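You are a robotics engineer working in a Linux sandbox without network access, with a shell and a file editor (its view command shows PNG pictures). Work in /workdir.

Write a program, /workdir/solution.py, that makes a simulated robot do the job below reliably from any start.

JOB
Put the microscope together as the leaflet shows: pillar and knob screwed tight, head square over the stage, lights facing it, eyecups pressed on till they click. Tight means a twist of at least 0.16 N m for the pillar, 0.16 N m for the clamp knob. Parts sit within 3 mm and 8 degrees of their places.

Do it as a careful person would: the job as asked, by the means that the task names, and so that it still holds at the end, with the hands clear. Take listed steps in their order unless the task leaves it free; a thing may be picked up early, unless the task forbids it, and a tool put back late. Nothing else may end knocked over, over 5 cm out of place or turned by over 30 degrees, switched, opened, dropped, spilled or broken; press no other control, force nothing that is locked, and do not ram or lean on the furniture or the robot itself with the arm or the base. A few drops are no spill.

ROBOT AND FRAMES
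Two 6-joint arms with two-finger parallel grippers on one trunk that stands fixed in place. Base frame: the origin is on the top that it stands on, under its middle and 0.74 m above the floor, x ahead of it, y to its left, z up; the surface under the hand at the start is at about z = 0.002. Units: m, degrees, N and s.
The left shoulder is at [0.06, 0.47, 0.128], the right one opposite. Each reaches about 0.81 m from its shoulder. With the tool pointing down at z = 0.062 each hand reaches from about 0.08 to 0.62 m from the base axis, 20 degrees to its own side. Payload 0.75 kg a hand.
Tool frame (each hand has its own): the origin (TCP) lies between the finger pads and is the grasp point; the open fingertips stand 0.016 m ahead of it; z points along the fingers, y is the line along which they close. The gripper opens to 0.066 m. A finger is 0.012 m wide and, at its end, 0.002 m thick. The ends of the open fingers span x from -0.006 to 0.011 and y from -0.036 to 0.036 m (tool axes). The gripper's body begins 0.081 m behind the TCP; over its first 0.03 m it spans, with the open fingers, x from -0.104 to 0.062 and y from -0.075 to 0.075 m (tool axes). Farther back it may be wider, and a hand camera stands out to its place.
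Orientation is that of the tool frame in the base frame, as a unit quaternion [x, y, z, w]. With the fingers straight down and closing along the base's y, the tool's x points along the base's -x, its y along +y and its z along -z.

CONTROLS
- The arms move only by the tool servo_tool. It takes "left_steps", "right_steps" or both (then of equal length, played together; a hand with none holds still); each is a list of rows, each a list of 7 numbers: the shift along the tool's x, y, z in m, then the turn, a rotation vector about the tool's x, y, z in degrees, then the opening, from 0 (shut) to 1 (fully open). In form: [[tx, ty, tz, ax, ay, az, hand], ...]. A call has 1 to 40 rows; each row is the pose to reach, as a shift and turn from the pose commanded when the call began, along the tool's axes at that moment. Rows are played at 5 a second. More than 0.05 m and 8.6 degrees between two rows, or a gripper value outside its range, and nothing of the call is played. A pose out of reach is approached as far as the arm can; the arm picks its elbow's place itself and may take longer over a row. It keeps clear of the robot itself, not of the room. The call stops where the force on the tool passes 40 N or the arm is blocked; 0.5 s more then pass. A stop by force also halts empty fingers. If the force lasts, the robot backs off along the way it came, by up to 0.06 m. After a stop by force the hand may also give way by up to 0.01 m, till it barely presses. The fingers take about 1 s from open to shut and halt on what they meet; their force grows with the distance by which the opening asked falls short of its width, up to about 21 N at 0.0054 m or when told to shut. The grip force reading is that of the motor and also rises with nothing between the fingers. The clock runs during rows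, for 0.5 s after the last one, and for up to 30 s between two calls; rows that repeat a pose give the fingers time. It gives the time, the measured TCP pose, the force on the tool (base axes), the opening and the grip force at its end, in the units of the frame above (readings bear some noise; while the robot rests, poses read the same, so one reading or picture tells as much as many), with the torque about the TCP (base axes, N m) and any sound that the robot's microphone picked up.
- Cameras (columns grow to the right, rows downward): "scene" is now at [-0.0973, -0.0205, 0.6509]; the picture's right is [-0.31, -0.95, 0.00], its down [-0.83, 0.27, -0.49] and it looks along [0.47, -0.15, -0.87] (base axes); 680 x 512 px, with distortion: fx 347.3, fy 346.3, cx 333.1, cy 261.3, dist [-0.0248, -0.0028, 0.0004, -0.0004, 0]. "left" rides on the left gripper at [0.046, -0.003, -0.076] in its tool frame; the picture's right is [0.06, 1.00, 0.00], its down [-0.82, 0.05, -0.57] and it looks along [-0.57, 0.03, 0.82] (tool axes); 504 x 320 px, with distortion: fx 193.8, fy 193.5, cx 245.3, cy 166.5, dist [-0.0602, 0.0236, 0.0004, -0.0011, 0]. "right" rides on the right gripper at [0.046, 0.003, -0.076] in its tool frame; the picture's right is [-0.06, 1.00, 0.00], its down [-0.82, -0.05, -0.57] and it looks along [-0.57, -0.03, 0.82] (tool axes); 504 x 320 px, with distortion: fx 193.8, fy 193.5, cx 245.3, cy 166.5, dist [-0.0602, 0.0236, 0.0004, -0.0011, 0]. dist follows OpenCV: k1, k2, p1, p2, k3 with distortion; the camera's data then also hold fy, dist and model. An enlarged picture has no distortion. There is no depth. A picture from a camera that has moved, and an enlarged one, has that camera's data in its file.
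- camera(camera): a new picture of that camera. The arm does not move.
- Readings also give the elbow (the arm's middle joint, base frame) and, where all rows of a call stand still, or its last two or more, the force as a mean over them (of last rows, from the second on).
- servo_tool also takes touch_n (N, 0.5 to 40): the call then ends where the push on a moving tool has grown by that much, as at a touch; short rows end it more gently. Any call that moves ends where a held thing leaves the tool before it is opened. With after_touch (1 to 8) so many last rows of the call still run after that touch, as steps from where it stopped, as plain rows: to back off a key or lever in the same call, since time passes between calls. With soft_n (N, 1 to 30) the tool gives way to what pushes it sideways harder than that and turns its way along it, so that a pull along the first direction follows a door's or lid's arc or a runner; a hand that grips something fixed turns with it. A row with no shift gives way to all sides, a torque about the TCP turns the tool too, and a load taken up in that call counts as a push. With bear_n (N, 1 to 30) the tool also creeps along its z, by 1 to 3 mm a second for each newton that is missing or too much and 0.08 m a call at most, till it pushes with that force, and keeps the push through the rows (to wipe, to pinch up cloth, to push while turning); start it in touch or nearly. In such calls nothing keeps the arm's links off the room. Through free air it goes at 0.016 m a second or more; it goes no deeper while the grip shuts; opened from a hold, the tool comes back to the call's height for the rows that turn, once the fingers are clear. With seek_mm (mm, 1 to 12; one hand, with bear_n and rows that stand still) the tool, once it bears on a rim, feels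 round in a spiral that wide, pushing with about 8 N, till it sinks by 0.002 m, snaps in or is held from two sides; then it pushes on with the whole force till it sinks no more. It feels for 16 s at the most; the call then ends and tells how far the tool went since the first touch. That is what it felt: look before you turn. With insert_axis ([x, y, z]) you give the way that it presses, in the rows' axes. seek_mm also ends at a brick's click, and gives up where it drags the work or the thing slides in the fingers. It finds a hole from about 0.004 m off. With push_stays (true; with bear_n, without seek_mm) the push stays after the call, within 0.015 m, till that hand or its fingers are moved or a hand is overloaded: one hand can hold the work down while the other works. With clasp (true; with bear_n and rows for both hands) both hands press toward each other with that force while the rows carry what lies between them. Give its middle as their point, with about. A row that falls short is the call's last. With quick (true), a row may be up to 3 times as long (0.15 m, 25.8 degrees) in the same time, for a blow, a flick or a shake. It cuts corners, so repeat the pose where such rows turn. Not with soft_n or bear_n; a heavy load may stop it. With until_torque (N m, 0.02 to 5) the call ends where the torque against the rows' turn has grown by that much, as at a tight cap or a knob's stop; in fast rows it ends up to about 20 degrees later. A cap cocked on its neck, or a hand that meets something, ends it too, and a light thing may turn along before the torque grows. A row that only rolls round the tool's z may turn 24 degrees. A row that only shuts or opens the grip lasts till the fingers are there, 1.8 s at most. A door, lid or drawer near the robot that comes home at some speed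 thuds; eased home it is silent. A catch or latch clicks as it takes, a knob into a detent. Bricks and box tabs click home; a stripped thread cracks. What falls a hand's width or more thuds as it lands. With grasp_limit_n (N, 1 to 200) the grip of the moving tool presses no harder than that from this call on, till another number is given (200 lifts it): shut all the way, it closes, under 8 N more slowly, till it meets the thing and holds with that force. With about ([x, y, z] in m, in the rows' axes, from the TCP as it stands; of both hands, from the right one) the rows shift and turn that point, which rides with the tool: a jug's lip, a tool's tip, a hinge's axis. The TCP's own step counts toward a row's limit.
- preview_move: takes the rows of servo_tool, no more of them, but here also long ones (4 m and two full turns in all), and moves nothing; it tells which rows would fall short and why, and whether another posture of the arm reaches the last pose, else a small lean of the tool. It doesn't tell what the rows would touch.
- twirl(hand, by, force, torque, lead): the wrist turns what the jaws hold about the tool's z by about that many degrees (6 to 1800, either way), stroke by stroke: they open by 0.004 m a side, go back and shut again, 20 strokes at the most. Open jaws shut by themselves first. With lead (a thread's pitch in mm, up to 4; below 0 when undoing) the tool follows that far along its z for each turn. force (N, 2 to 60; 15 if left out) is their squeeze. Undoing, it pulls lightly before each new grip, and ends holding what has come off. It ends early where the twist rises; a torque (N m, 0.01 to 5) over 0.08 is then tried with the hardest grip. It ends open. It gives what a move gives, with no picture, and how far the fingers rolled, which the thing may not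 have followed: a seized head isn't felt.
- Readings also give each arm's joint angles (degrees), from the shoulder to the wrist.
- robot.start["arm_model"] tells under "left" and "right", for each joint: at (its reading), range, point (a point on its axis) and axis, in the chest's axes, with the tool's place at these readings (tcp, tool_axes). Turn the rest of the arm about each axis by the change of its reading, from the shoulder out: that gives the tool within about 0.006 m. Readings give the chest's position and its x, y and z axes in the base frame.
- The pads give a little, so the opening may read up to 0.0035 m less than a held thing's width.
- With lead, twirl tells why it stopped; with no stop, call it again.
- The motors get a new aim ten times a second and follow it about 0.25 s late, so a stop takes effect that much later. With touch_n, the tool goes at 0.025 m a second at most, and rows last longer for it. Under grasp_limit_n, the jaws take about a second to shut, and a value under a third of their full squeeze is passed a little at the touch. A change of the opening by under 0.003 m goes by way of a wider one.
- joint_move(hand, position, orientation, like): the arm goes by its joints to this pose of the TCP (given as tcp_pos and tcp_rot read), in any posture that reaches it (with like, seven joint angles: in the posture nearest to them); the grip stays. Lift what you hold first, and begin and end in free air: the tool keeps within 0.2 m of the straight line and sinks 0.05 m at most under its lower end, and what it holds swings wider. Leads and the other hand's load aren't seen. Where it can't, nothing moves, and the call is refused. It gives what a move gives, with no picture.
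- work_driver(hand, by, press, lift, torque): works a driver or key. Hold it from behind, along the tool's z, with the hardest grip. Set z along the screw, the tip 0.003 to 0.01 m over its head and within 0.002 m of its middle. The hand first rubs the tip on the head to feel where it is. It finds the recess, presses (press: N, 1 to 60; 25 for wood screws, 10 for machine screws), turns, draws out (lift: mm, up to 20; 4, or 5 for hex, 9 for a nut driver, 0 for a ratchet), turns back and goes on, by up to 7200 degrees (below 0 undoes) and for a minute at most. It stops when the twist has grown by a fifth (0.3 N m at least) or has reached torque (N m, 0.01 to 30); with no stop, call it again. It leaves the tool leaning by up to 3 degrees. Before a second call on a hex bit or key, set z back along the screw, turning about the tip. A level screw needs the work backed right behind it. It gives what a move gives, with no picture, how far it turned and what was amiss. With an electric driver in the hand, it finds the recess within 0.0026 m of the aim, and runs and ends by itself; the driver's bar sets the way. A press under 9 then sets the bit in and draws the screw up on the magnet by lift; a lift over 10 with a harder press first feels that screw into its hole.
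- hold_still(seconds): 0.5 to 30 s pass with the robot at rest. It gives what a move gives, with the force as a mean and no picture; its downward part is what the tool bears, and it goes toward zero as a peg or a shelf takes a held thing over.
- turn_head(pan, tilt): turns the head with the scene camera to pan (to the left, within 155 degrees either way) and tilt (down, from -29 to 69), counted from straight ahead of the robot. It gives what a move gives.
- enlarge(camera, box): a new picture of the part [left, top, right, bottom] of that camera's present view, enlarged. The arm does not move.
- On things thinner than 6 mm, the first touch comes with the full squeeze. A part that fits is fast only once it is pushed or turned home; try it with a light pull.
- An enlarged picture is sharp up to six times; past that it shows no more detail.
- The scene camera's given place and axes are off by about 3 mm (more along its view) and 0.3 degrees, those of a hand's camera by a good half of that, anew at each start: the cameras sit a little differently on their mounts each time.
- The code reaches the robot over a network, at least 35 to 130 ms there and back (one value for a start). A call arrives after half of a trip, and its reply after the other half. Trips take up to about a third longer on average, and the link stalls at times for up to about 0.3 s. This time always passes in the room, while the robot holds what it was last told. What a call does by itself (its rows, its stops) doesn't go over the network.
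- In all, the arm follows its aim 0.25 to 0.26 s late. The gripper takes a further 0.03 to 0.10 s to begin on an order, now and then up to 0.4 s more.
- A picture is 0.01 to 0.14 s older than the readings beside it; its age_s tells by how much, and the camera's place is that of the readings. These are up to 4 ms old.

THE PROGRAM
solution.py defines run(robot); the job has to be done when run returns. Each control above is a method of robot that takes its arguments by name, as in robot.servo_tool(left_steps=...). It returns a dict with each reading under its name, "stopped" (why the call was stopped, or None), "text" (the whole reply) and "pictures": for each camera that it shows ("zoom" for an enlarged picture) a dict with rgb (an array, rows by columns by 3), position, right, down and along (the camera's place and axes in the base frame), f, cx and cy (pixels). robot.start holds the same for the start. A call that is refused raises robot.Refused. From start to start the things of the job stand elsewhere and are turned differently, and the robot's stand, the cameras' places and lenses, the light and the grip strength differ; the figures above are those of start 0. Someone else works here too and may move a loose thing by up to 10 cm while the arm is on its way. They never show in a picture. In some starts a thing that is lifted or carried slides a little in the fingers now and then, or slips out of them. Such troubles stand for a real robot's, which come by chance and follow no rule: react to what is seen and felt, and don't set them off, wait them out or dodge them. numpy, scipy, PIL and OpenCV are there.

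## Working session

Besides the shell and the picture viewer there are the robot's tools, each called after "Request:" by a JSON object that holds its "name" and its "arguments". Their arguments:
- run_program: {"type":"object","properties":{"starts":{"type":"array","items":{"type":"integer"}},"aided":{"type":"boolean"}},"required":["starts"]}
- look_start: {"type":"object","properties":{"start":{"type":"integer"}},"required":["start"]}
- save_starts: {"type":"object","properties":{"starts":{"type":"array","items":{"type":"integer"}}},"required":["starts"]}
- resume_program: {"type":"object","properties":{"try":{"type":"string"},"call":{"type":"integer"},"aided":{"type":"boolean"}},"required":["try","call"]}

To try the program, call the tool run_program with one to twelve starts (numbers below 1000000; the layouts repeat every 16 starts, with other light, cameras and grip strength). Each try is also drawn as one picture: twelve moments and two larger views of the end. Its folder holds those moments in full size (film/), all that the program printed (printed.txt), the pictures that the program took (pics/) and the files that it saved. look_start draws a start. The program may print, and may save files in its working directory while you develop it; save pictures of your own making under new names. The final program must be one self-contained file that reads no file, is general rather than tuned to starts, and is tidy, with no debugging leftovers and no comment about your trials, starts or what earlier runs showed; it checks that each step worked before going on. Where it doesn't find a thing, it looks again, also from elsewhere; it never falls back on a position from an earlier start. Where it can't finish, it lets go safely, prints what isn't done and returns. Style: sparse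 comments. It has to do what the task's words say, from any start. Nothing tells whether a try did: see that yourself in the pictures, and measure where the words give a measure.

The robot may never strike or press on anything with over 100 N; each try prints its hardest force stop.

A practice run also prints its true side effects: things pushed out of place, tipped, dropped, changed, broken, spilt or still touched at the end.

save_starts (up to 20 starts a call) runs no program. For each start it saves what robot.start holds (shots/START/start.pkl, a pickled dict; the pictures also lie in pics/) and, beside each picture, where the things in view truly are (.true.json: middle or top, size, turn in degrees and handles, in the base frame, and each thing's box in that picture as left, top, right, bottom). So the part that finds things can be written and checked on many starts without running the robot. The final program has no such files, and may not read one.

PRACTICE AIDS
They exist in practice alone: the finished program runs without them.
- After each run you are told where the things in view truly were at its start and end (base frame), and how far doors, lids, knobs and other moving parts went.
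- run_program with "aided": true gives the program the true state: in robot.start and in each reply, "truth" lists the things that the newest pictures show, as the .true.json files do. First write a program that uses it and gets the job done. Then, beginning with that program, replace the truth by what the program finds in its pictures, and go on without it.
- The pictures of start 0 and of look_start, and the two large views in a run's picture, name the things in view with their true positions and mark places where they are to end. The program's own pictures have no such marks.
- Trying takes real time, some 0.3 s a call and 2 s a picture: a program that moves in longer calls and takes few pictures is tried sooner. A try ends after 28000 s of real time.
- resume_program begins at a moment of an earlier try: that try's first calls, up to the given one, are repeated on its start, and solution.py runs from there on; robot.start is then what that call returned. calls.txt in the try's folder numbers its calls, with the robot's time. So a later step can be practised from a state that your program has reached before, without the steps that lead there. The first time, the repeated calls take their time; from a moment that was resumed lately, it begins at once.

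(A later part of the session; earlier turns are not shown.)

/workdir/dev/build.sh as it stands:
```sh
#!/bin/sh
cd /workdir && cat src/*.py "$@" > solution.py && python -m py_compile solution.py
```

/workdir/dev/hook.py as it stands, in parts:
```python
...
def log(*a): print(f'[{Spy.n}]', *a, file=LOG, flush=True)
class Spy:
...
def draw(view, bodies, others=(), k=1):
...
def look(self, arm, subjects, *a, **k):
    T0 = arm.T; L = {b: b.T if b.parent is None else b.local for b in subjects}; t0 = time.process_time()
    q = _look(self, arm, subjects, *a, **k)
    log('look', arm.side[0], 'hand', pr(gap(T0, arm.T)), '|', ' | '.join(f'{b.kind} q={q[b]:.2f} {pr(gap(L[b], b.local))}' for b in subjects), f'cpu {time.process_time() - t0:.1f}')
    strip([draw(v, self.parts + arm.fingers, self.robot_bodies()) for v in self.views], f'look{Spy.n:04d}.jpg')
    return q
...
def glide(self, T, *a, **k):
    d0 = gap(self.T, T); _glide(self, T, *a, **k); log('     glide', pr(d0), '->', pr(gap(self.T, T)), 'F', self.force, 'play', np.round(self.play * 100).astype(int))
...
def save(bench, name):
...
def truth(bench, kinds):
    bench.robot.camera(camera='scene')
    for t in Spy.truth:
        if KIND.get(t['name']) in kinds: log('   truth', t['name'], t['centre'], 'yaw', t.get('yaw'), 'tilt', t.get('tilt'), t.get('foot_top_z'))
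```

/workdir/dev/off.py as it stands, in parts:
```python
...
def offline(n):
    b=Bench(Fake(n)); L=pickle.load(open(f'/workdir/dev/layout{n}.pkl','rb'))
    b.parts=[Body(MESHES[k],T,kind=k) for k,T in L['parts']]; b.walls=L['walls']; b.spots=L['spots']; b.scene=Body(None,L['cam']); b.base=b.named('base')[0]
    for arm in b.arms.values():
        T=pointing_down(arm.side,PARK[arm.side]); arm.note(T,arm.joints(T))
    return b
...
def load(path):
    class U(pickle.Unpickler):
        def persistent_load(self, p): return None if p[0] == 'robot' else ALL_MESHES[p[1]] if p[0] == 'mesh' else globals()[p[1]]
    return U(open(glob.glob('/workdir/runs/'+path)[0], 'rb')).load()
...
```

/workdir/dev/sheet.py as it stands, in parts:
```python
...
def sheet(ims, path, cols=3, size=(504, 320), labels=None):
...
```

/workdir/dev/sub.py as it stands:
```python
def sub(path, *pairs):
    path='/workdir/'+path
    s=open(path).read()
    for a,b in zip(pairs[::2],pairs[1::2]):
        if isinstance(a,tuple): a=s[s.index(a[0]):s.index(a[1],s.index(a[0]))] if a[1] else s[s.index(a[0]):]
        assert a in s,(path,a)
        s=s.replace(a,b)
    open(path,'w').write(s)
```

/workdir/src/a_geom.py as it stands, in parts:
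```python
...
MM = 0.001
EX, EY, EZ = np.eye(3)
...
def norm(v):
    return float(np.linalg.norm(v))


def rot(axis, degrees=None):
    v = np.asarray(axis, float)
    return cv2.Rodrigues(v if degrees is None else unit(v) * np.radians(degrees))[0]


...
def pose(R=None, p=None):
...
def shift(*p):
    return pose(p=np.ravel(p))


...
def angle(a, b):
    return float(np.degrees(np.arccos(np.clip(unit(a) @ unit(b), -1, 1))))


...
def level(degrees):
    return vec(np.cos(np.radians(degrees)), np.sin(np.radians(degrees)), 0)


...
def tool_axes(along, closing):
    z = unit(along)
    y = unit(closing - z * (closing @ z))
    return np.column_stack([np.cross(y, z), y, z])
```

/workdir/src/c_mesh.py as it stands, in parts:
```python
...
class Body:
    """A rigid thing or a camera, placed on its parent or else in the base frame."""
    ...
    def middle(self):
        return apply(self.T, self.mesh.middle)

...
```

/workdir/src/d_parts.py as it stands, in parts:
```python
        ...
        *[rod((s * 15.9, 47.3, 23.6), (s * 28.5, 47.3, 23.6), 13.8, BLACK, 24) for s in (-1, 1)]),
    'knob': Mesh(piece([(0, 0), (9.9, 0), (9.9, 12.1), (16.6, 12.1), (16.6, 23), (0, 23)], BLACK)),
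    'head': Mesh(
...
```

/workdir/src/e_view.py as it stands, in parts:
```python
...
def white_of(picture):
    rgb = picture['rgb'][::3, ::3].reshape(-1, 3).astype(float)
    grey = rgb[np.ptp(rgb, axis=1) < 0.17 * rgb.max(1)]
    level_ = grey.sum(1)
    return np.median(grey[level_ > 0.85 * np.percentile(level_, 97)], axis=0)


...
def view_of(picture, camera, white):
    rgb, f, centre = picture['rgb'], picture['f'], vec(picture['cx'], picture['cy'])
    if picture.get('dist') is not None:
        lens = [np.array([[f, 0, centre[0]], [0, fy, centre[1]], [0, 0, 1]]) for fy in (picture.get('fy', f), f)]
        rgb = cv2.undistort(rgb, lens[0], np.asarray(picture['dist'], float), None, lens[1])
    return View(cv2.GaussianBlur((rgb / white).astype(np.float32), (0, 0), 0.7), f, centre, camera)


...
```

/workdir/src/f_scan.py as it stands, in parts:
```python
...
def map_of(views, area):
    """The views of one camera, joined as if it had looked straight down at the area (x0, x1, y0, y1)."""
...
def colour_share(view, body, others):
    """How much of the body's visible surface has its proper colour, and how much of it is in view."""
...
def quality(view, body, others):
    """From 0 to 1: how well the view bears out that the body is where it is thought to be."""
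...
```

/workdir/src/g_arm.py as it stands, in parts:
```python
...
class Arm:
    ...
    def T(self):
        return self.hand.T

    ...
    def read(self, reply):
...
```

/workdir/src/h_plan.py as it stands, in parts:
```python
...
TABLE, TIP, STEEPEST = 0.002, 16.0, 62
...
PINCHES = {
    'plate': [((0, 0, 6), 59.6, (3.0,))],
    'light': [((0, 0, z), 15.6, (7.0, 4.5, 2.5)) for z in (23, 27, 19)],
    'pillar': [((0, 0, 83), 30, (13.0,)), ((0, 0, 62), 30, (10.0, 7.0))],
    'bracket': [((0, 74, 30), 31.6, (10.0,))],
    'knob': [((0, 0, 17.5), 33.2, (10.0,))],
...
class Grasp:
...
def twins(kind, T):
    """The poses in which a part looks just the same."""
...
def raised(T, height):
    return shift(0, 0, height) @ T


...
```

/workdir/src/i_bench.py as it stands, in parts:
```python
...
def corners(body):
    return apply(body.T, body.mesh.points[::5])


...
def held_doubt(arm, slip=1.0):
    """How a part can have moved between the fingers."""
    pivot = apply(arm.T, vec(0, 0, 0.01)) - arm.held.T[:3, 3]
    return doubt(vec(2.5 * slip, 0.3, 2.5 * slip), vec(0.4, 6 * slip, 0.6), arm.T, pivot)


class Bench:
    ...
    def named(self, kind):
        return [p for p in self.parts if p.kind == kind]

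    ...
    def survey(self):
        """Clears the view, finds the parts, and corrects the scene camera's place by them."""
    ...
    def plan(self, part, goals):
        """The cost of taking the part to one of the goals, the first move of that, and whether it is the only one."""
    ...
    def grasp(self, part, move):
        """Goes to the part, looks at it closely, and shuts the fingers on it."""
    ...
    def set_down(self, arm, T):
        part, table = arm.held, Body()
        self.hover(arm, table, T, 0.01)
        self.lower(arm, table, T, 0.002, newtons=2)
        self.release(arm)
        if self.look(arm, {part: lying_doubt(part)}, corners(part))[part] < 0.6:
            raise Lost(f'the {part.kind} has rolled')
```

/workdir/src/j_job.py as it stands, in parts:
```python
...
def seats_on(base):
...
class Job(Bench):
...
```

View /tmp/a.png

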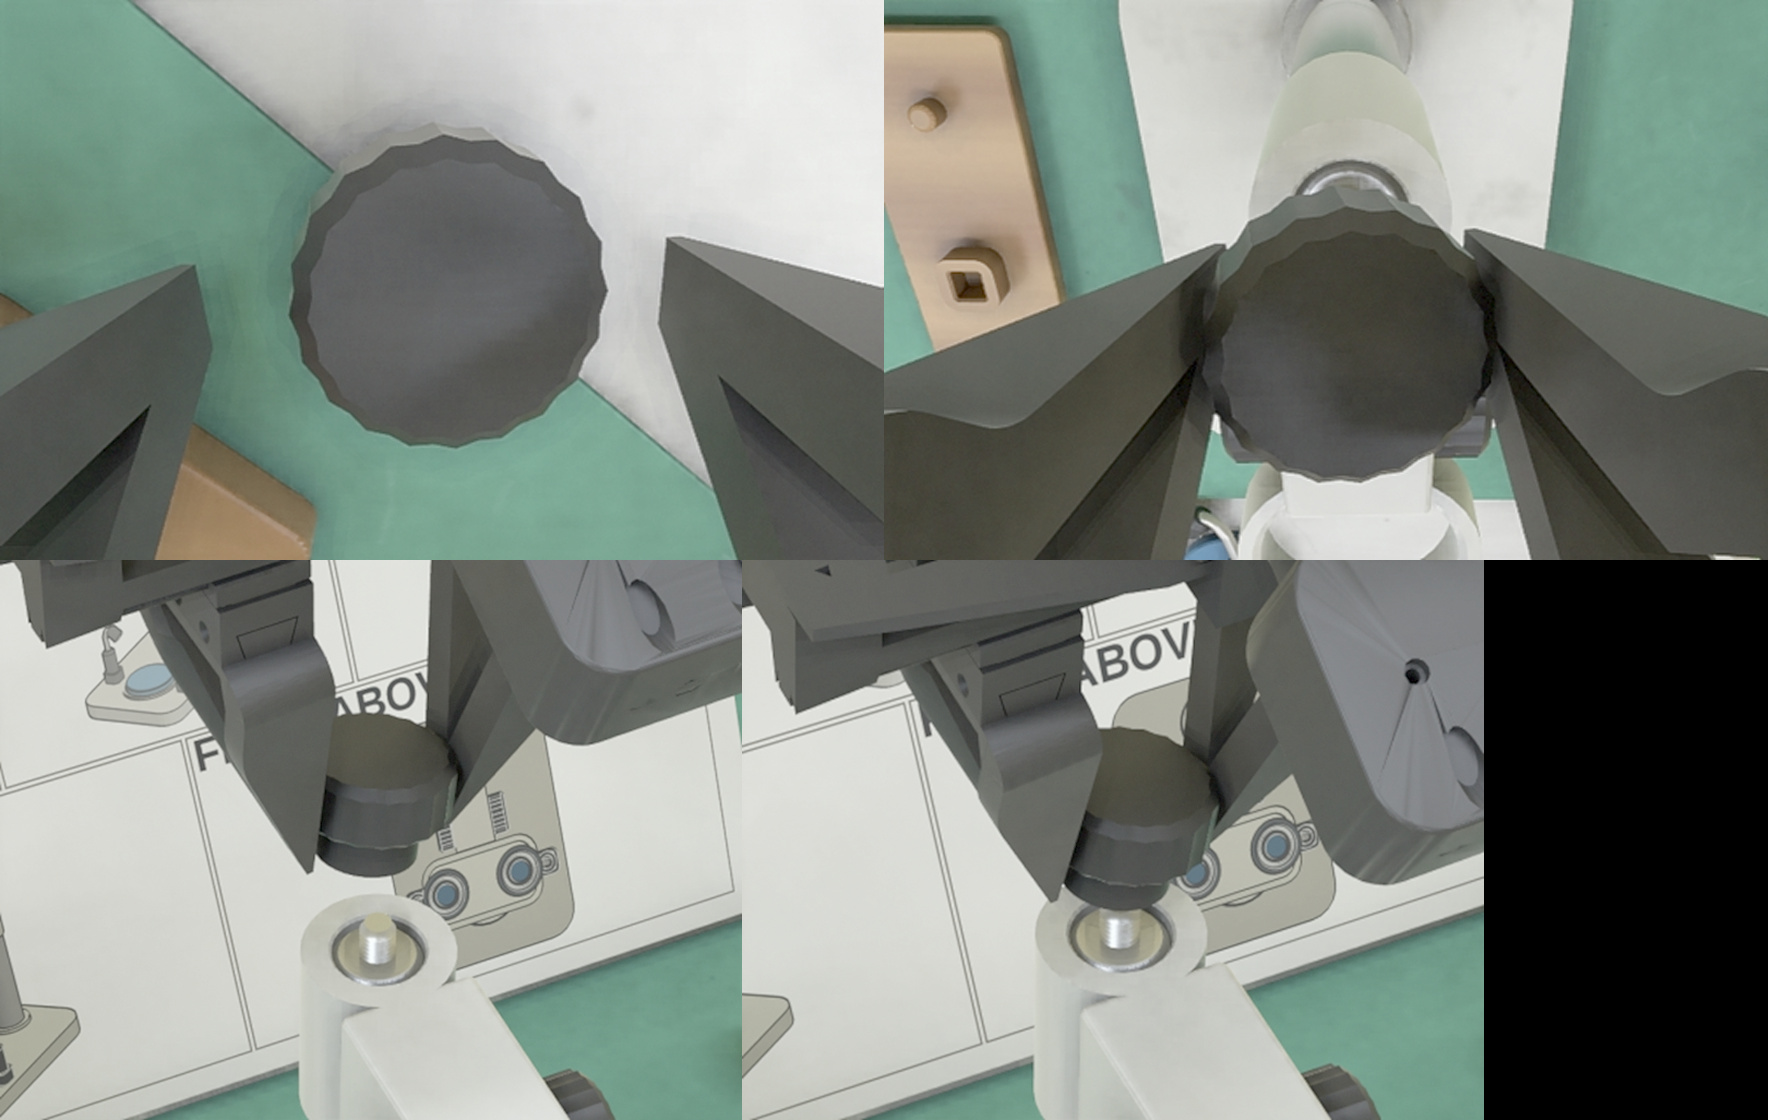

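```bash
cd /workdir; python - <<'E'
exec(open('dev/sub.py').read())
sub('src/d_parts.py', "(16.6, 12.1), (16.6, 23), (0, 23)]", "(16.6, 12.1), (16.6, 21.2), (14.9, 23), (0, 23)]")
E
cat > dev/x.py <<'E'
def run(robot):
    robot = Spy(robot); b = Job(robot)
    b.survey(); b.steps = seats_on(b.base); save(b,'survey')
    part = b.named('knob')[0]
    def tell(s):
        if part.parent: log(s, 'local tilt', np.degrees(np.arcsin(part.local[:2,2])), 'pos', part.local[:3,3]*1000, 'est tilt', angle(part.T[:3,2],EZ), part.middle*1000)
        truth(b,['knob'])
    for depth,dx in ((10,0.3),(7,0.3),(13,0.3),(10,2.7)):
        PINCHES['knob'] = [((0, 0, 17.5), 33.2, (depth,))]
        def frame(self, closing):
            R = tool_axes(rot(closing, self.lean) @ -EZ, closing)
            return pose(R, (self.point - R @ (dx, 0, TIP - self.depth)) * MM)
        Grasp.frame = frame
        log('=====', depth, dx)
        room = b.room(part)
        stops = [T for c,T in b.stops(part, room) if c < 0.3 and -0.45 < T[1,3] < -0.1 and T[0,3] < 0.45 and norm(T[:3,3]-part.T[:3,3])>0.1]
        cost, move, direct = b.plan(part, [G for T in stops[:3] for G in twins('knob', T)])
        b.grasp(part, move); arm = move.arm
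        tell('gripped')
        arm.glide(raised(arm.T, 0.03), 0.01); tell('lifted')
        b.look(arm, {part: held_doubt(arm)}, corners(part)); tell('looked')
        b.set_down(arm, raised(move.end,-2*MM) if direct else move.end); tell('down')
E
cat >> dev/hook.py <<'E'
_lower = Bench.lower
def lower(self, arm, *a, **k):
    part = arm.held
    log('   before lower: local tilt', np.degrees(np.arcsin(part.local[:2,2])), 'pos', part.local[:3,3]*1000, 'est tilt', round(angle(part.T[:3,2],EZ),1), part.middle*1000)
    if Spy.truth or self.robot.start.get('truth'): truth(self, [part.kind])
    return _lower(self, arm, *a, **k)
Bench.lower = lower
E
dev/build.sh dev/hook.py dev/x.py
```

```text
(no output)
```

Request:
{"name": "run_program", "arguments": {"starts": [12,2,3], "aided": true}}

```text
start 12: the program crashed; ended at 81 s after 59 calls; force stops 0; side effects: none; picture: runs/019_start12/film.png
truly, at the start (base frame, m): microscope base middle [0.307, -0.237, 0.019], turned -86.0 degrees; gooseneck light middle [0.154, 0.028, 0.01], turned 48.0 degrees; gooseneck light middle [0.128, -0.177, 0.012], turned 105.0 degrees; stage plate middle [0.108, -0.18, 0.004], turned 108.0 degrees; focus bracket middle [0.284, -0.518, 0.025], turned -98.0 degrees; microscope head middle [0.187, -0.367, 0.054], turned 41.0 degrees; eyepiece middle [0.426, -0.396, 0.022], turned 134.0 degrees; eyepiece middle [0.34, -0.41, 0.022], turned -58.0 degrees; pillar middle [0.426, -0.108, 0.076], turned -140.0 degrees; clamp knob middle [0.158, -0.082, 0.013], turned -100.0 degrees; eyecup middle [0.235, 0.014, 0.012], turned 20.0 degrees; eyecup middle [0.387, -0.001, 0.012], turned -23.0 degrees; keypad middle [0.258, 0.49, 0.015], turned -87.0 degrees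; leaflet middle [0.581, 0.37, 0.135], turned -90.0 degrees; display middle [0.258, 0.57, 0.015], turned -94.0 degrees; front shell middle [0.402, 0.62, 0.006], turned -4.0 degrees
truly, at the end (base frame, m): microscope base middle [0.307, -0.237, 0.019], turned -86.0 degrees; gooseneck light middle [0.154, 0.028, 0.01], turned 48.0 degrees; gooseneck light middle [0.128, -0.177, 0.012], turned 105.0 degrees; stage plate middle [0.108, -0.18, 0.004], turned 108.0 degrees; focus bracket middle [0.284, -0.518, 0.025], turned -98.0 degrees; microscope head middle [0.187, -0.367, 0.054], turned 41.0 degrees; eyepiece middle [0.426, -0.396, 0.022], turned 134.0 degrees; eyepiece middle [0.34, -0.41, 0.022], turned -58.0 degrees; pillar middle [0.426, -0.108, 0.076], turned -140.0 degrees; clamp knob middle [0.104, -0.284, 0.012], turned -125.0 degrees; eyecup middle [0.235, 0.014, 0.012], turned 20.0 degrees; eyecup middle [0.387, -0.001, 0.012], turned -23.0 degrees; peg rack middle [0.285, -0.095, 0.013], turned -90.0 degrees; display middle [0.258, 0.57, 0.015], turned -94.0 degrees; ribbed parts mat middle [0.258, 0.57, 0.008], turned -90.0 degrees; circuit board middle [0.258, 0.652, 0.015], turned -88.0 degrees
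Traceback (most recent call last):
  File "solution.py", line 1690, in run
    cost, move, direct = b.plan(part, [G for T in stops[:3] for G in twins('knob', T)])
                         ~~~~~~^^^^^^^^^^^^^^^^^^^^^^^^^^^^^^^^^^^^^^^^^^^^^^^^^^^^^^^^
  File "solution.py", line 1631, in g
    t0 = time.process_time(); r = f(self, *a, **k)
                                  ~^^^^^^^^^^^^^^^
  File "solution.py", line 1402, in plan
    start, end = Site(room, part, twins(part.kind, part.T)), Site(room, part, [raised(T, 2 * MM) for T in goals])
                                                             ~~~~^^^^^^^^^^^^^^^^^^^^^^^^^^^^^^^^^^^^^^^^^^^^^^^^
  File "solution.py", line 1086, in __init__
    self.floor, self.bounds, self.costs = lowest(Body(part.mesh, poses[0])), {}, {}
                                                                 ~~~~~^^^
IndexError: list index out of range

start 2: the program crashed; ended at 80 s after 55 calls; force stops 0; side effects: none; picture: runs/019_start2/film.png
truly, at the start (base frame, m): microscope base middle [0.252, -0.19, 0.019], turned -88.0 degrees; gooseneck light middle [0.39, 0.076, 0.009], turned 50.0 degrees; gooseneck light middle [0.49, 0.093, 0.009], turned -2.0 degrees; stage plate middle [0.253, 0.077, 0.006], turned -7.0 degrees; focus bracket middle [0.297, -0.47, 0.025], turned 73.0 degrees; microscope head middle [0.331, -0.36, 0.054], turned 20.0 degrees; eyepiece middle [0.415, -0.03, 0.022], turned 61.0 degrees; eyepiece middle [0.226, -0.361, 0.022], turned 126.0 degrees; pillar middle [0.347, 0.141, 0.076], turned 72.0 degrees; clamp knob middle [0.079, -0.234, 0.012], turned 140.0 degrees; eyecup middle [0.357, -0.074, 0.012], turned -84.0 degrees; eyecup middle [0.078, -0.164, 0.01],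 turned 20.0 degrees; leaflet middle [0.531, 0.42, 0.135], turned -90.0 degrees; leaflet middle [0.518, -0.287, 0.135], turned -89.0 degrees; back cover middle [0.352, 0.34, 0.008], turned -2.0 degrees; keypad middle [0.208, 0.54, 0.015], turned -87.0 degrees
truly, at the end (base frame, m): microscope base middle [0.252, -0.19, 0.019], turned -88.0 degrees; gooseneck light middle [0.39, 0.076, 0.009], turned 50.0 degrees; gooseneck light middle [0.49, 0.093, 0.009], turned -2.0 degrees; stage plate middle [0.253, 0.077, 0.006], turned -7.0 degrees; focus bracket middle [0.297, -0.47, 0.025], turned 73.0 degrees; microscope head middle [0.331, -0.36, 0.054], turned 20.0 degrees; eyepiece middle [0.415, -0.03, 0.022], turned 61.0 degrees; eyepiece middle [0.226, -0.361, 0.022], turned 126.0 degrees; pillar middle [0.347, 0.141, 0.076], turned 72.0 degrees; clamp knob middle [0.158, -0.321, 0.014], turned 31.0 degrees; eyecup middle [0.357, -0.074, 0.012], turned -84.0 degrees; eyecup middle [0.078, -0.164, 0.01], turned 20.0 degrees; peg rack middle [0.235, -0.045, 0.013], turned -90.0 degrees; keypad middle [0.208, 0.54, 0.015], turned -87.0 degrees; display middle [0.208, 0.62, 0.015], turned -94.0 degrees; ribbed parts mat middle [0.208, 0.62, 0.008], turned -90.0 degrees
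Traceback (most recent call last):
  File "solution.py", line 1690, in run
    cost, move, direct = b.plan(part, [G for T in stops[:3] for G in twins('knob', T)])
                         ~~~~~~^^^^^^^^^^^^^^^^^^^^^^^^^^^^^^^^^^^^^^^^^^^^^^^^^^^^^^^^
  File "solution.py", line 1631, in g
    t0 = time.process_time(); r = f(self, *a, **k)
                                  ~^^^^^^^^^^^^^^^
  File "solution.py", line 1402, in plan
    start, end = Site(room, part, twins(part.kind, part.T)), Site(room, part, [raised(T, 2 * MM) for T in goals])
                                                             ~~~~^^^^^^^^^^^^^^^^^^^^^^^^^^^^^^^^^^^^^^^^^^^^^^^^
  File "solution.py", line 1086, in __init__
    self.floor, self.bounds, self.costs = lowest(Body(part.mesh, poses[0])), {}, {}
                                                                 ~~~~~^^^
IndexError: list index out of range

start 3: the program crashed; ended at 65 s after 24 calls; force stops 0; side effects: none; picture: runs/019_start3/film.png
truly, at the start (base frame, m): microscope base middle [0.345, -0.174, 0.019], turned -92.0 degrees; gooseneck light middle [0.219, -0.364, 0.008], turned 165.0 degrees; gooseneck light middle [0.429, -0.028, 0.009], turned 99.0 degrees; stage plate middle [0.181, 0.063, 0.005], turned -176.0 degrees; focus bracket middle [0.429, -0.439, 0.025], turned -22.0 degrees; microscope head middle [0.314, -0.31, 0.054], turned -1.0 degrees; eyepiece middle [0.468, -0.317, 0.022], turned 40.0 degrees; eyepiece middle [0.404, -0.308, 0.022], turned -171.0 degrees; pillar middle [0.191, -0.194, 0.074], turned 172.0 degrees; clamp knob middle [0.501, -0.057, 0.014], turned 179.0 degrees; eyecup middle [0.49, -0.199, 0.012], turned -54.0 degrees; eyecup middle [0.433, 0.04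, 0.012], turned 5.0 degrees; peg rack middle [0.335, -0.045, 0.013], turned -90.0 degrees; earphone jack middle [0.308, 0.175, 0.016], turned -90.0 degrees; phone camera middle [0.354, 0.175, 0.016], turned -90.0 degrees; sim card middle [0.26, 0.187, 0.013], turned -90.0 degrees
truly, at the end (base frame, m): microscope base middle [0.345, -0.174, 0.019], turned -92.0 degrees; gooseneck light middle [0.219, -0.364, 0.008], turned 165.0 degrees; gooseneck light middle [0.429, -0.028, 0.009], turned 99.0 degrees; stage plate middle [0.181, 0.063, 0.005], turned -176.0 degrees; focus bracket middle [0.429, -0.439, 0.025], turned -22.0 degrees; microscope head middle [0.314, -0.31, 0.054], turned -1.0 degrees; eyepiece middle [0.468, -0.317, 0.022], turned 40.0 degrees; eyepiece middle [0.404, -0.308, 0.022], turned -171.0 degrees; pillar middle [0.191, -0.194, 0.074], turned 172.0 degrees; clamp knob middle [0.513, 0.005, 0.014], turned -174.0 degrees; eyecup middle [0.49, -0.199, 0.012], turned -54.0 degrees; eyecup middle [0.433, 0.04, 0.012], turned 5.0 degrees; peg rack middle [0.335, -0.045, 0.013], turned -90.0 degrees; leaflet middle [0.639, -0.216, 0.135], turned -91.0 degrees; phone battery middle [0.45, 0.205, 0.006], turned -78.0 degrees; phone camera middle [0.354, 0.175, 0.016], turned -90.0 degrees
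Traceback (most recent call last):
  File "solution.py", line 1691, in run
    b.grasp(part, move); arm = move.arm
    ~~~~~~~^^^^^^^^^^^^
  File "solution.py", line 1425, in grasp
    raise Lost(f'the {part.kind} is not where it was')
<run_path>.Lost: the knob is not where it was
```

```bash
cd /workdir; for d in runs/019*; do echo $d; grep -v "glide\|servo_tool" $d/log.txt | cut -c1-200; tail -3 $d/printed.txt; done
```

```text
runs/019_start12
[15] survey base:0.94 rack:0.94 bracket:0.93 pillar:0.93 head:0.92 light:0.96 light:0.93 eyecup:0.96 plate:0.93 eyecup:0.94 knob:0.92 eyepiece:0.91 eyepiece:0.90 cpu 41.6
[15] saved survey
[15] ===== 10 0.3
[15] plan knob at [150.1 -79.5  12.5] cost 1.14 direct True right lean 0.0 q [ 77.1  18.5 105.8  -0.4  55.4  58.2] -> [ 78.  -15.9 149.1   0.   46.8  78. ] end [ 100. -280.    4.] cpu 2.0
[18] calibrate [-0.1 -1.2  0.6  2.7 -1.3  3.2] [-2.4 -0.8 -1.3] eye [ 44.    0.6 -75.1] cpu 1.0
[23] look r hand [-4.8  2.6 -1.2] [ 0.5 -0.2  0.5] | knob q=0.90 [ 0.7 -0.6 -0.1] [-0.1 -0.1 -3.6] cpu 0.9
[26] look r hand [-0.3 -0.1 -0.9] [-0.1 -0.1 -0.2] | knob q=0.87 [-0.2  0.2  0. ] [-0.2  0.1  8.7] cpu 0.5
[31] grip 0.000 -> 0.0322 cpu 0.0
[31] gripped local tilt [0.6 0. ] pos [-1.6 -0.  22.5] est tilt 0.4069806123374513 [150.7 -79.9  12.4]
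[32]    truth clamp knob [0.158, -0.082, 0.013] yaw -100.0 tilt 10 [-0.002, 0.028]
[33] lifted local tilt [0.6 0. ] pos [-1.6 -0.  22.5] est tilt 0.6811534124192656 [151.2 -80.1  41.4]
[34]    truth clamp knob [0.159, -0.082, 0.042] yaw -100.0 tilt 10 [0.027, 0.057]
[37] look r hand [0.1 0.6 0.1] [-0.2 -0.  -0.1] | knob q=0.85 [-4.5 -0.1  0.6] [  0.1 -14.2   0.2] cpu 0.9
[37] looked local tilt [14.8  0.1] pos [-6.2 -0.1 23.1] est tilt 14.15641863451498 [152.9 -78.9  40.5]
[38]    truth clamp knob [0.159, -0.082, 0.043] yaw -100.0 tilt 10 [0.028, 0.057]
[43] look r hand [-2.   0.7  1.6] [ 0.1  0.2 -0.1] | knob q=0.84 [ 1.2 -0.1 -0.3] [0.2 2.7 0. ] cpu 0.9
[47] look r hand [-0.5 -0.2  0.5] [-0.   0.1 -0. ] | knob q=0.84 [ 0.  -0.  -0.1] [ 0.2 -0.   0. ] cpu 0.9
[47]    before lower: local tilt [12.1  0.5] pos [-5.  -0.2 22.7] est tilt 0.2 [ 100.7 -280.5   24.9]
[48]    truth clamp knob [0.106, -0.283, 0.026] yaw -124.0 tilt 4 [0.013, 0.039]
[52] lower -3.0 cpu 0.0
[54] grip 0.049 -> 0.0491 cpu 0.0
[58] look r hand [ 0.2 -0.7  0.5] [-0.1 -0.1 -0.2] | knob q=0.98 [-1.5 -1.  -0. ] [0.4 0.3 1.2] cpu 0.7
[59]    truth clamp knob [0.104, -0.284, 0.012] yaw -125.0 tilt 0 [0.0, 0.023]
[59] ===== 7 0.3
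    self.floor, self.bounds, self.costs = lowest(Body(part.mesh, poses[0])), {}, {}
                                                                 ~~~~~^^^
IndexError: list index out of range
runs/019_start2
[15] survey base:0.92 pillar:0.96 rack:0.92 head:0.94 bracket:0.92 plate:0.95 light:0.91 eyecup:0.94 eyecup:0.93 eyepiece:0.92 eyepiece:0.91 knob:0.92 light:0.85 cpu 43.9
[15] saved survey
[15] ===== 10 0.3
[15] plan knob at [  80.6 -232.9   12.5] cost 0.82 direct True right lean 0.0 q [ 84.8  -7.2 141.3   0.3  45.7   1.9] -> [ 56.2 -18.8 151.6   0.   47.2  71.2] end [ 160. -320.    4.] cpu 1.1
[18] calibrate [ 1.  -0.2  0.2 -1.9 -2.  -2.9] [-0.5 -0.3 -1.2] eye [ 45.2   2.2 -72.3] cpu 0.8
[23] look r hand [-1.6  1.2  0.9] [ 0.1  0.3 -0. ] | knob q=0.93 [-0.5 -0.5 -0.4] [-0.4  0.4  4.8] cpu 0.9
[27] look r hand [-0.2 -1.5  0.1] [-0.   0.   0.1] | knob q=0.95 [ 0.  -0.1 -0.1] [-0.1  0.   7.1] cpu 0.7
[32] grip 0.000 -> 0.0322 cpu 0.0
[32] gripped local tilt [-0.1 -0. ] pos [-0.2  0.  22.3] est tilt 0.8640814648148047 [  80.4 -233.4   12. ]
[33]    truth clamp knob [0.079, -0.234, 0.012] yaw 140.0 tilt 0 [0.0, 0.023]
[34] lifted local tilt [-0.1 -0. ] pos [-0.2  0.  22.3] est tilt 0.6377070355894138 [  81.1 -231.3   42.8]
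[35]    truth clamp knob [0.08, -0.231, 0.042] yaw 141.0 tilt 1 [0.031, 0.054]
[38] look r hand [ 0.7 -0.6  0.1] [ 0.1 -0.1 -0.1] | knob q=0.92 [-1.1 -0.1  0.1] [-0.1  0.5  0. ] cpu 0.7
[38] looked local tilt [-0.6 -0.1] pos [-1.2 -0.1 22.4] est tilt 0.7035048252299729 [  81.8 -230.6   42.9]
[39]    truth clamp knob [0.08, -0.231, 0.043] yaw 141.0 tilt 1 [0.031, 0.055]
[44] look r hand [-1.3  0.  -1.5] [-0.3 -0.4  0.3] | knob q=0.92 [ 0.2 -0.   0. ] [-0.   0.5 -0. ] cpu 0.6
[44]    before lower: local tilt [-1.2 -0.1] pos [-1.  -0.1 22.4] est tilt 0.7 [ 157.9 -318.1   33.3]
[45]    truth clamp knob [0.156, -0.318, 0.035] yaw 30.0 tilt 2 [0.023, 0.047]
[48] lower -1.0 cpu 0.0
[50] grip 0.049 -> 0.0493 cpu 0.0
[54] look r hand [-0.1 -0.1  0.3] [-0.2 -0.1  0. ] | knob q=0.88 [-0.9 -1.2 -0.1] [1. 1. 2.] cpu 0.8
[55]    truth clamp knob [0.158, -0.321, 0.014] yaw 31.0 tilt 0 [0.002, 0.025]
[55] ===== 7 0.3
    self.floor, self.bounds, self.costs = lowest(Body(part.mesh, poses[0])), {}, {}
                                                                 ~~~~~^^^
IndexError: list index out of range
runs/019_start3
[16] survey base:0.92 rack:0.93 head:0.92 pillar:0.91 bracket:0.89 light:0.94 plate:0.93 eyecup:0.94 eyecup:0.93 eyepiece:0.92 knob:0.93 eyepiece:0.91 light:0.82 cpu 42.1
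[16] saved survey
[16] ===== 10 0.3
[16] plan knob at [496.1 -58.5  12.6] cost 2.40 direct False right lean -15.0 q [ 39.3  50.3  50.5  12.8  69.9 -50.9] -> [-16.3 -19.3 154.4  20.9  39.5 -76.9] end [ 260. -480.    2.] cpu 9.4
[19] calibrate [-1.  -0.3  0.5  1.8  1.3 -5.5] [ 1.1 -2.7 -0.2] eye [ 44.9   3.  -72.6] cpu 0.8
[24] look r hand [-1.4  0.4 -0.6] [-0.2  0.1  0.1] | knob q=0.00 [-0.1  0.6 -0. ] [-0.  -0.  -0.7] cpu 2.1
  File "solution.py", line 1425, in grasp
    raise Lost(f'the {part.kind} is not where it was')
<run_path>.Lost: the knob is not where it was
```

```bash
cd /workdir
cat dev/mk_layouts.py dev/sheet.py; ls runs | head -50
```

```text
import os; os.environ['OMP_NUM_THREADS']=os.environ['OPENBLAS_NUM_THREADS']='1'
exec(open('/workdir/dev/lib.py').read())
for s in eval(sys.argv[1]):
    f=glob.glob(f'/workdir/runs/00[56]_start{s}/data.pkl')
    if not f: continue
    D=pickle.load(open(f[0],'rb'))
    cam=Body(None,camera_pose(D['scene'])); white=white_of(D['scene'])
    views=[view_of(p,cam,white) for p in [D['scene']]+D['tiles']]
    B=detect(map_of(views,SIGHT),[k for k,n in COUNT.items() for _ in range(n)],[],AREA)
    base=[b for b in B if b.kind=='base'][0]
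    base.T = resting('base', EZ, heading(base.T[:3, 0]), base.middle, TABLE)
    free = {p: lying_doubt(p) for p in B}
    free[base], free[cam] = doubt((6, 6, 0.1), (0.05, 0.05, 5)), doubt(4, 0.4)
    fit(views[1:], B, free, reaches=(3, 2, 1.2, 1))
    top=map_of(views,SIGHT)
    walls=leaflet_dots(top,B)
    pickle.dump(dict(parts=[(b.kind,b.T) for b in B],walls=walls,spots=bare_spots(top),cam=cam.T),open(f'/workdir/dev/layout{s}.pkl','wb'))
    im=draw(top,B,k=1)
    for p in top.project(walls[walls[:,2]<0.002]): cv2.circle(im,tuple(p.astype(int)),2,(255,0,0),-1)
    for p,c in zip(*bare_spots(top)):
        if c>0.02: cv2.circle(im,tuple(top.project(p).astype(int)),int(c*100),(0,0,255),-1)
    cv2.imwrite(f'/tmp/scan{s}.png',im[...,::-1])
    print(s,len(B),flush=True)
import numpy as np, cv2
def sheet(ims, path, cols=3, size=(504, 320), labels=None):
    out = []
    for k, im in enumerate(ims):
        s = min(size[0] / im.shape[1], size[1] / im.shape[0])
        r = cv2.resize(im, None, fx=s, fy=s, interpolation=cv2.INTER_AREA if s < 1 else cv2.INTER_CUBIC)[:size[1], :size[0]]
        c = np.zeros((size[1], size[0], 3), np.uint8); c[:r.shape[0], :r.shape[1]] = r
        if labels: cv2.putText(c, str(labels[k]), (3, 14), 0, 0.5, (255, 0, 255), 1, cv2.LINE_AA)
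        out.append(c)
    while len(out) % cols: out.append(out[0] * 0)
    cv2.imwrite(path, np.vstack([np.hstack(out[i:i + cols]) for i in range(0, len(out), cols)])[:, :, ::-1])
002_start0
003_start0
004_start0
004_start9
005_start0
005_start1
005_start2
005_start3
005_start4
005_start5
005_start6
005_start7
006_start1
006_start10
006_start11
006_start12
006_start13
006_start14
006_start15
006_start3
006_start4
006_start6
006_start7
006_start8
007_start0
007_start9
008_start9
009_start9
010_start9
011_start25
012_start12
013_start12
014_start12
015_start12
016_start12
017_start12
018_start28
018_start4
019_start12
019_start2
019_start3
```

```bash
cd /workdir; cat > /tmp/v.py <<'E'
exec(open('/workdir/dev/off.py').read())
ims=[];lab=[]
for s,xy in [(0,(.28,-.04)),(1,None),(4,(.41,-.12)),(5,(.23,-.07)),(6,(.40,-.05)),(7,(.31,.10)),(10,(.26,-.11)),(14,None),(11,None)]:
    b=offline(s)
    if xy is None: xy=b.named('plate' if s!=14 else 'pillar')[0].middle[:2]
    D=pickle.load(open(glob.glob(f'/workdir/runs/00[56]_start{s}/data.pkl')[0],'rb'))
    cam=Body(None,b.scene.T); white=white_of(D['scene'])
    top=map_of([view_of(p,cam,white) for p in [D['scene']]+D['tiles']],(xy[0]-.11,xy[0]+.13,xy[1]-.14,xy[1]+.14))
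    ims.append(draw(top,[p for p in b.parts if norm(p.middle[:2]-xy)<.1 and p.kind in ('light','plate','pillar')],b.parts,k=2)); lab.append(s)
sheet(ims,'/tmp/a.png',3,(560,480),lab)
E
python /tmp/v.py
```

```text
(no output)
```

View /tmp/a.png

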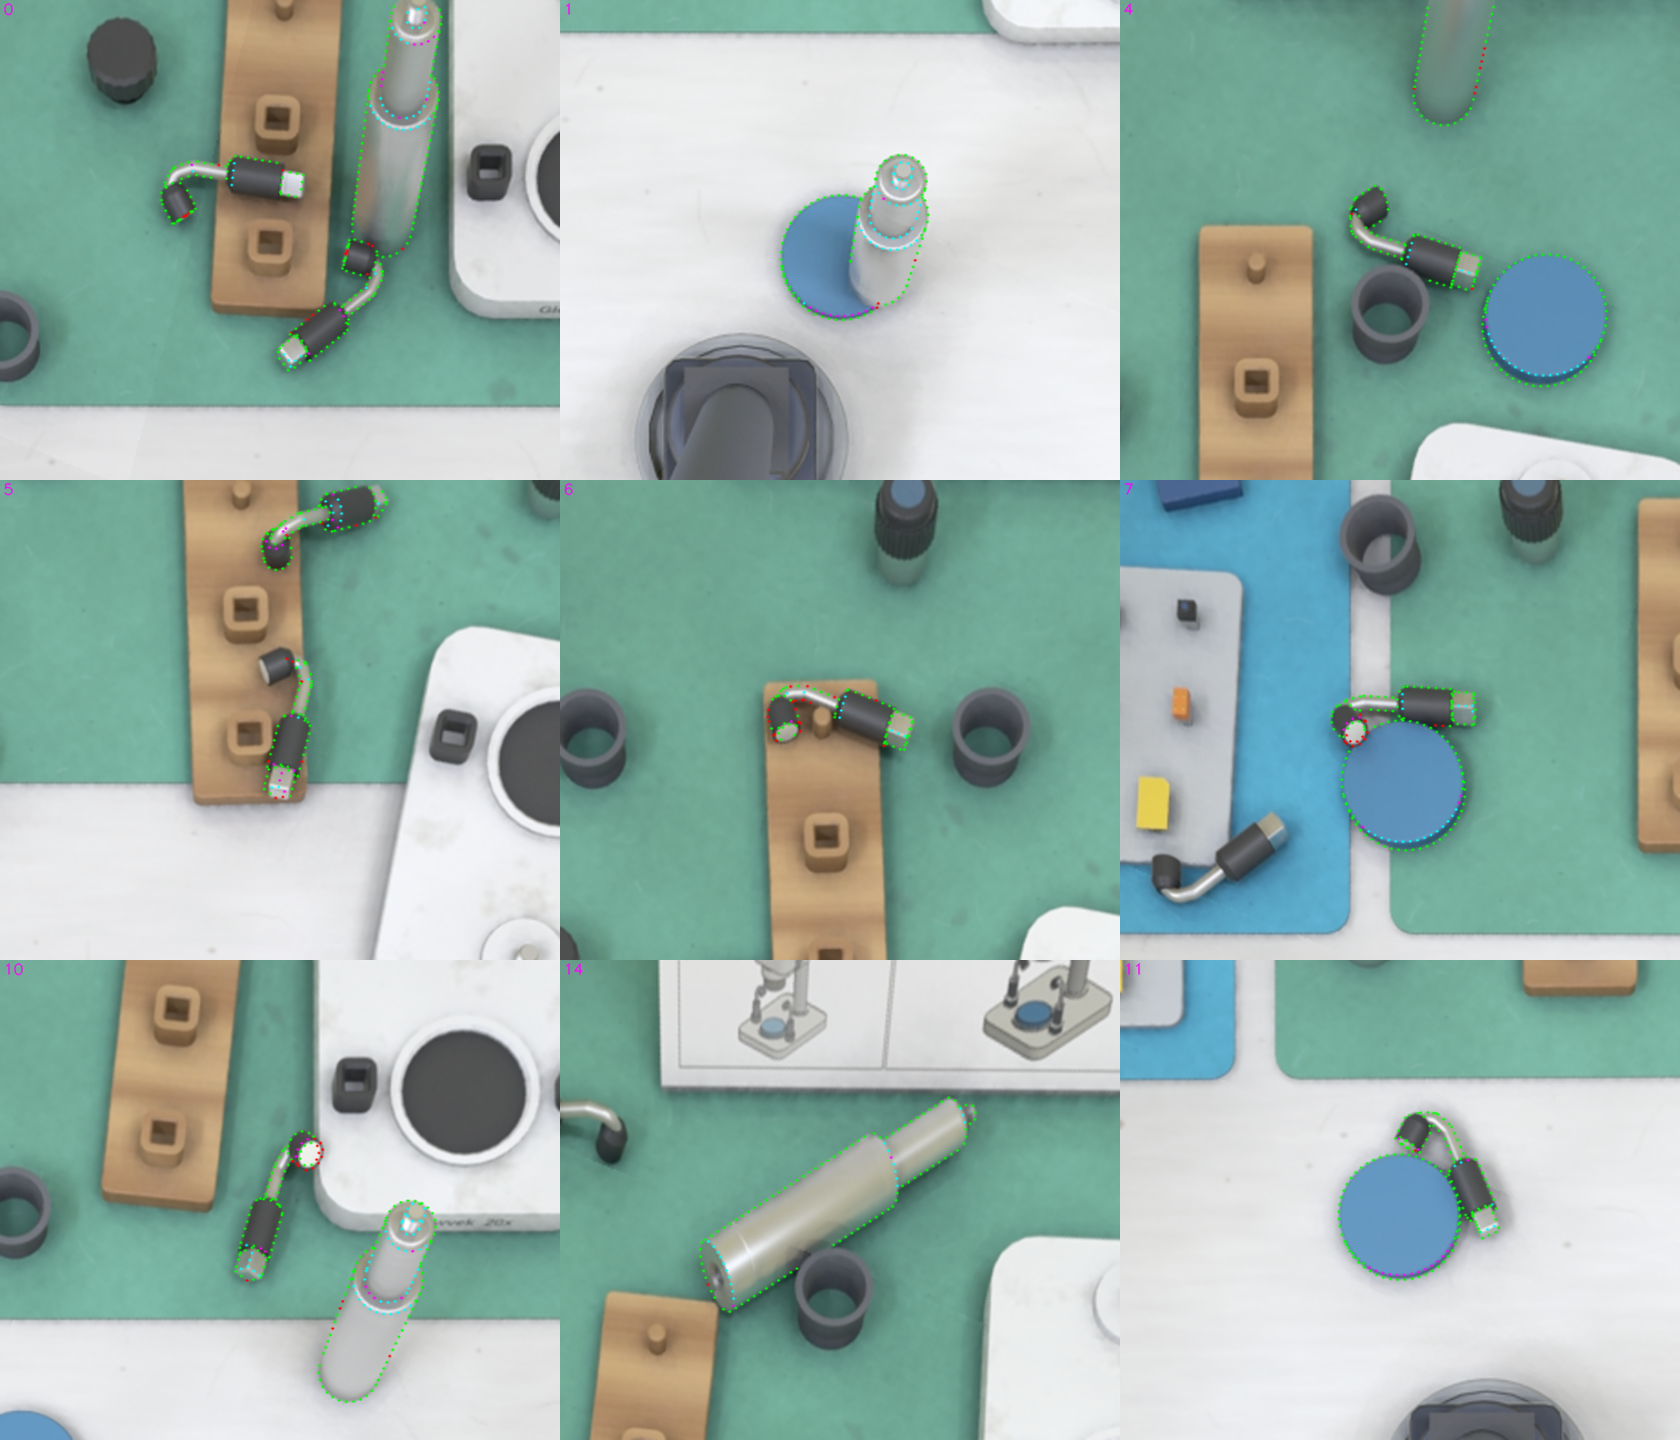

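```bash
cd /workdir; cat > /tmp/v.py <<'E'
exec(open('/workdir/dev/off.py').read())
R={}
rng=np.random.default_rng(0)
for s in [0,1,2,3,4,5,6,7,8,10,11,12,13,14,15]:
    b=offline(s)
    D=pickle.load(open(glob.glob(f'/workdir/runs/00[56]_start{s}/data.pkl')[0],'rb'))
    cam=Body(None,b.scene.T); white=white_of(D['scene']); v=view_of(D['scene'],cam,white)
    for p in b.parts:
        q=quality(v,p,b.parts); T=p.T; bad=[]
        for k in range(6):
            p.T=shift(level(rng.uniform(0,360))*rng.uniform(.02,.08))@T; bad.append(quality(v,p,b.parts))
        p.T=T
        R.setdefault(p.kind,[]).append((q,max(bad),colour_share(v,p,b.parts)[1]))
for k,r in R.items():
    r=np.array(r); print(k,'true',np.sort(r[:,0])[:5],'displaced',np.sort(r[:,1])[-5:],'vis',np.sort(r[:,2])[:3])
E
python /tmp/v.py; grep -h -i "sound\|click\|thud" runs/*/log.txt runs/*/printed.txt | cut -c1-300 | head -10
```

```text
base true [0.83 0.85 0.87 0.88 0.88] displaced [0.18 0.19 0.2  0.22 0.24] vis [0.98 0.98 1.  ]
rack true [0.8  0.83 0.87 0.88 0.89] displaced [0.22 0.28 0.29 0.31 0.43] vis [0.91 0.93 0.95]
pillar true [0.79 0.8  0.81 0.82 0.86] displaced [0.56 0.57 0.61 0.62 0.68] vis [0.98 0.99 0.99]
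bracket true [0.77 0.83 0.84 0.86 0.87] displaced [0.34 0.34 0.37 0.38 0.38] vis [0.84 0.92 1.  ]
head true [0.84 0.85 0.86 0.87 0.87] displaced [0.13 0.14 0.16 0.18 0.2 ] vis [1. 1. 1.]
eyecup true [0.47 0.49 0.52 0.54 0.57] displaced [0.03 0.03 0.06 0.23 0.28] vis [0.95 1.   1.  ]
knob true [0.67 0.67 0.74 0.76 0.78] displaced [0.   0.   0.   0.02 0.07] vis [0.97 1.   1.  ]
plate true [0.73 0.84 0.88 0.88 0.9 ] displaced [0.06 0.07 0.08 0.1  0.19] vis [0.67 0.84 0.99]
eyepiece true [0.53 0.53 0.56 0.58 0.58] displaced [0.   0.   0.   0.01 0.03] vis [0.77 0.93 1.  ]
light true [0.56 0.59 0.64 0.66 0.66] displaced [0.08 0.09 0.13 0.18 0.2 ] vis [0.86 0.88 0.9 ]
```

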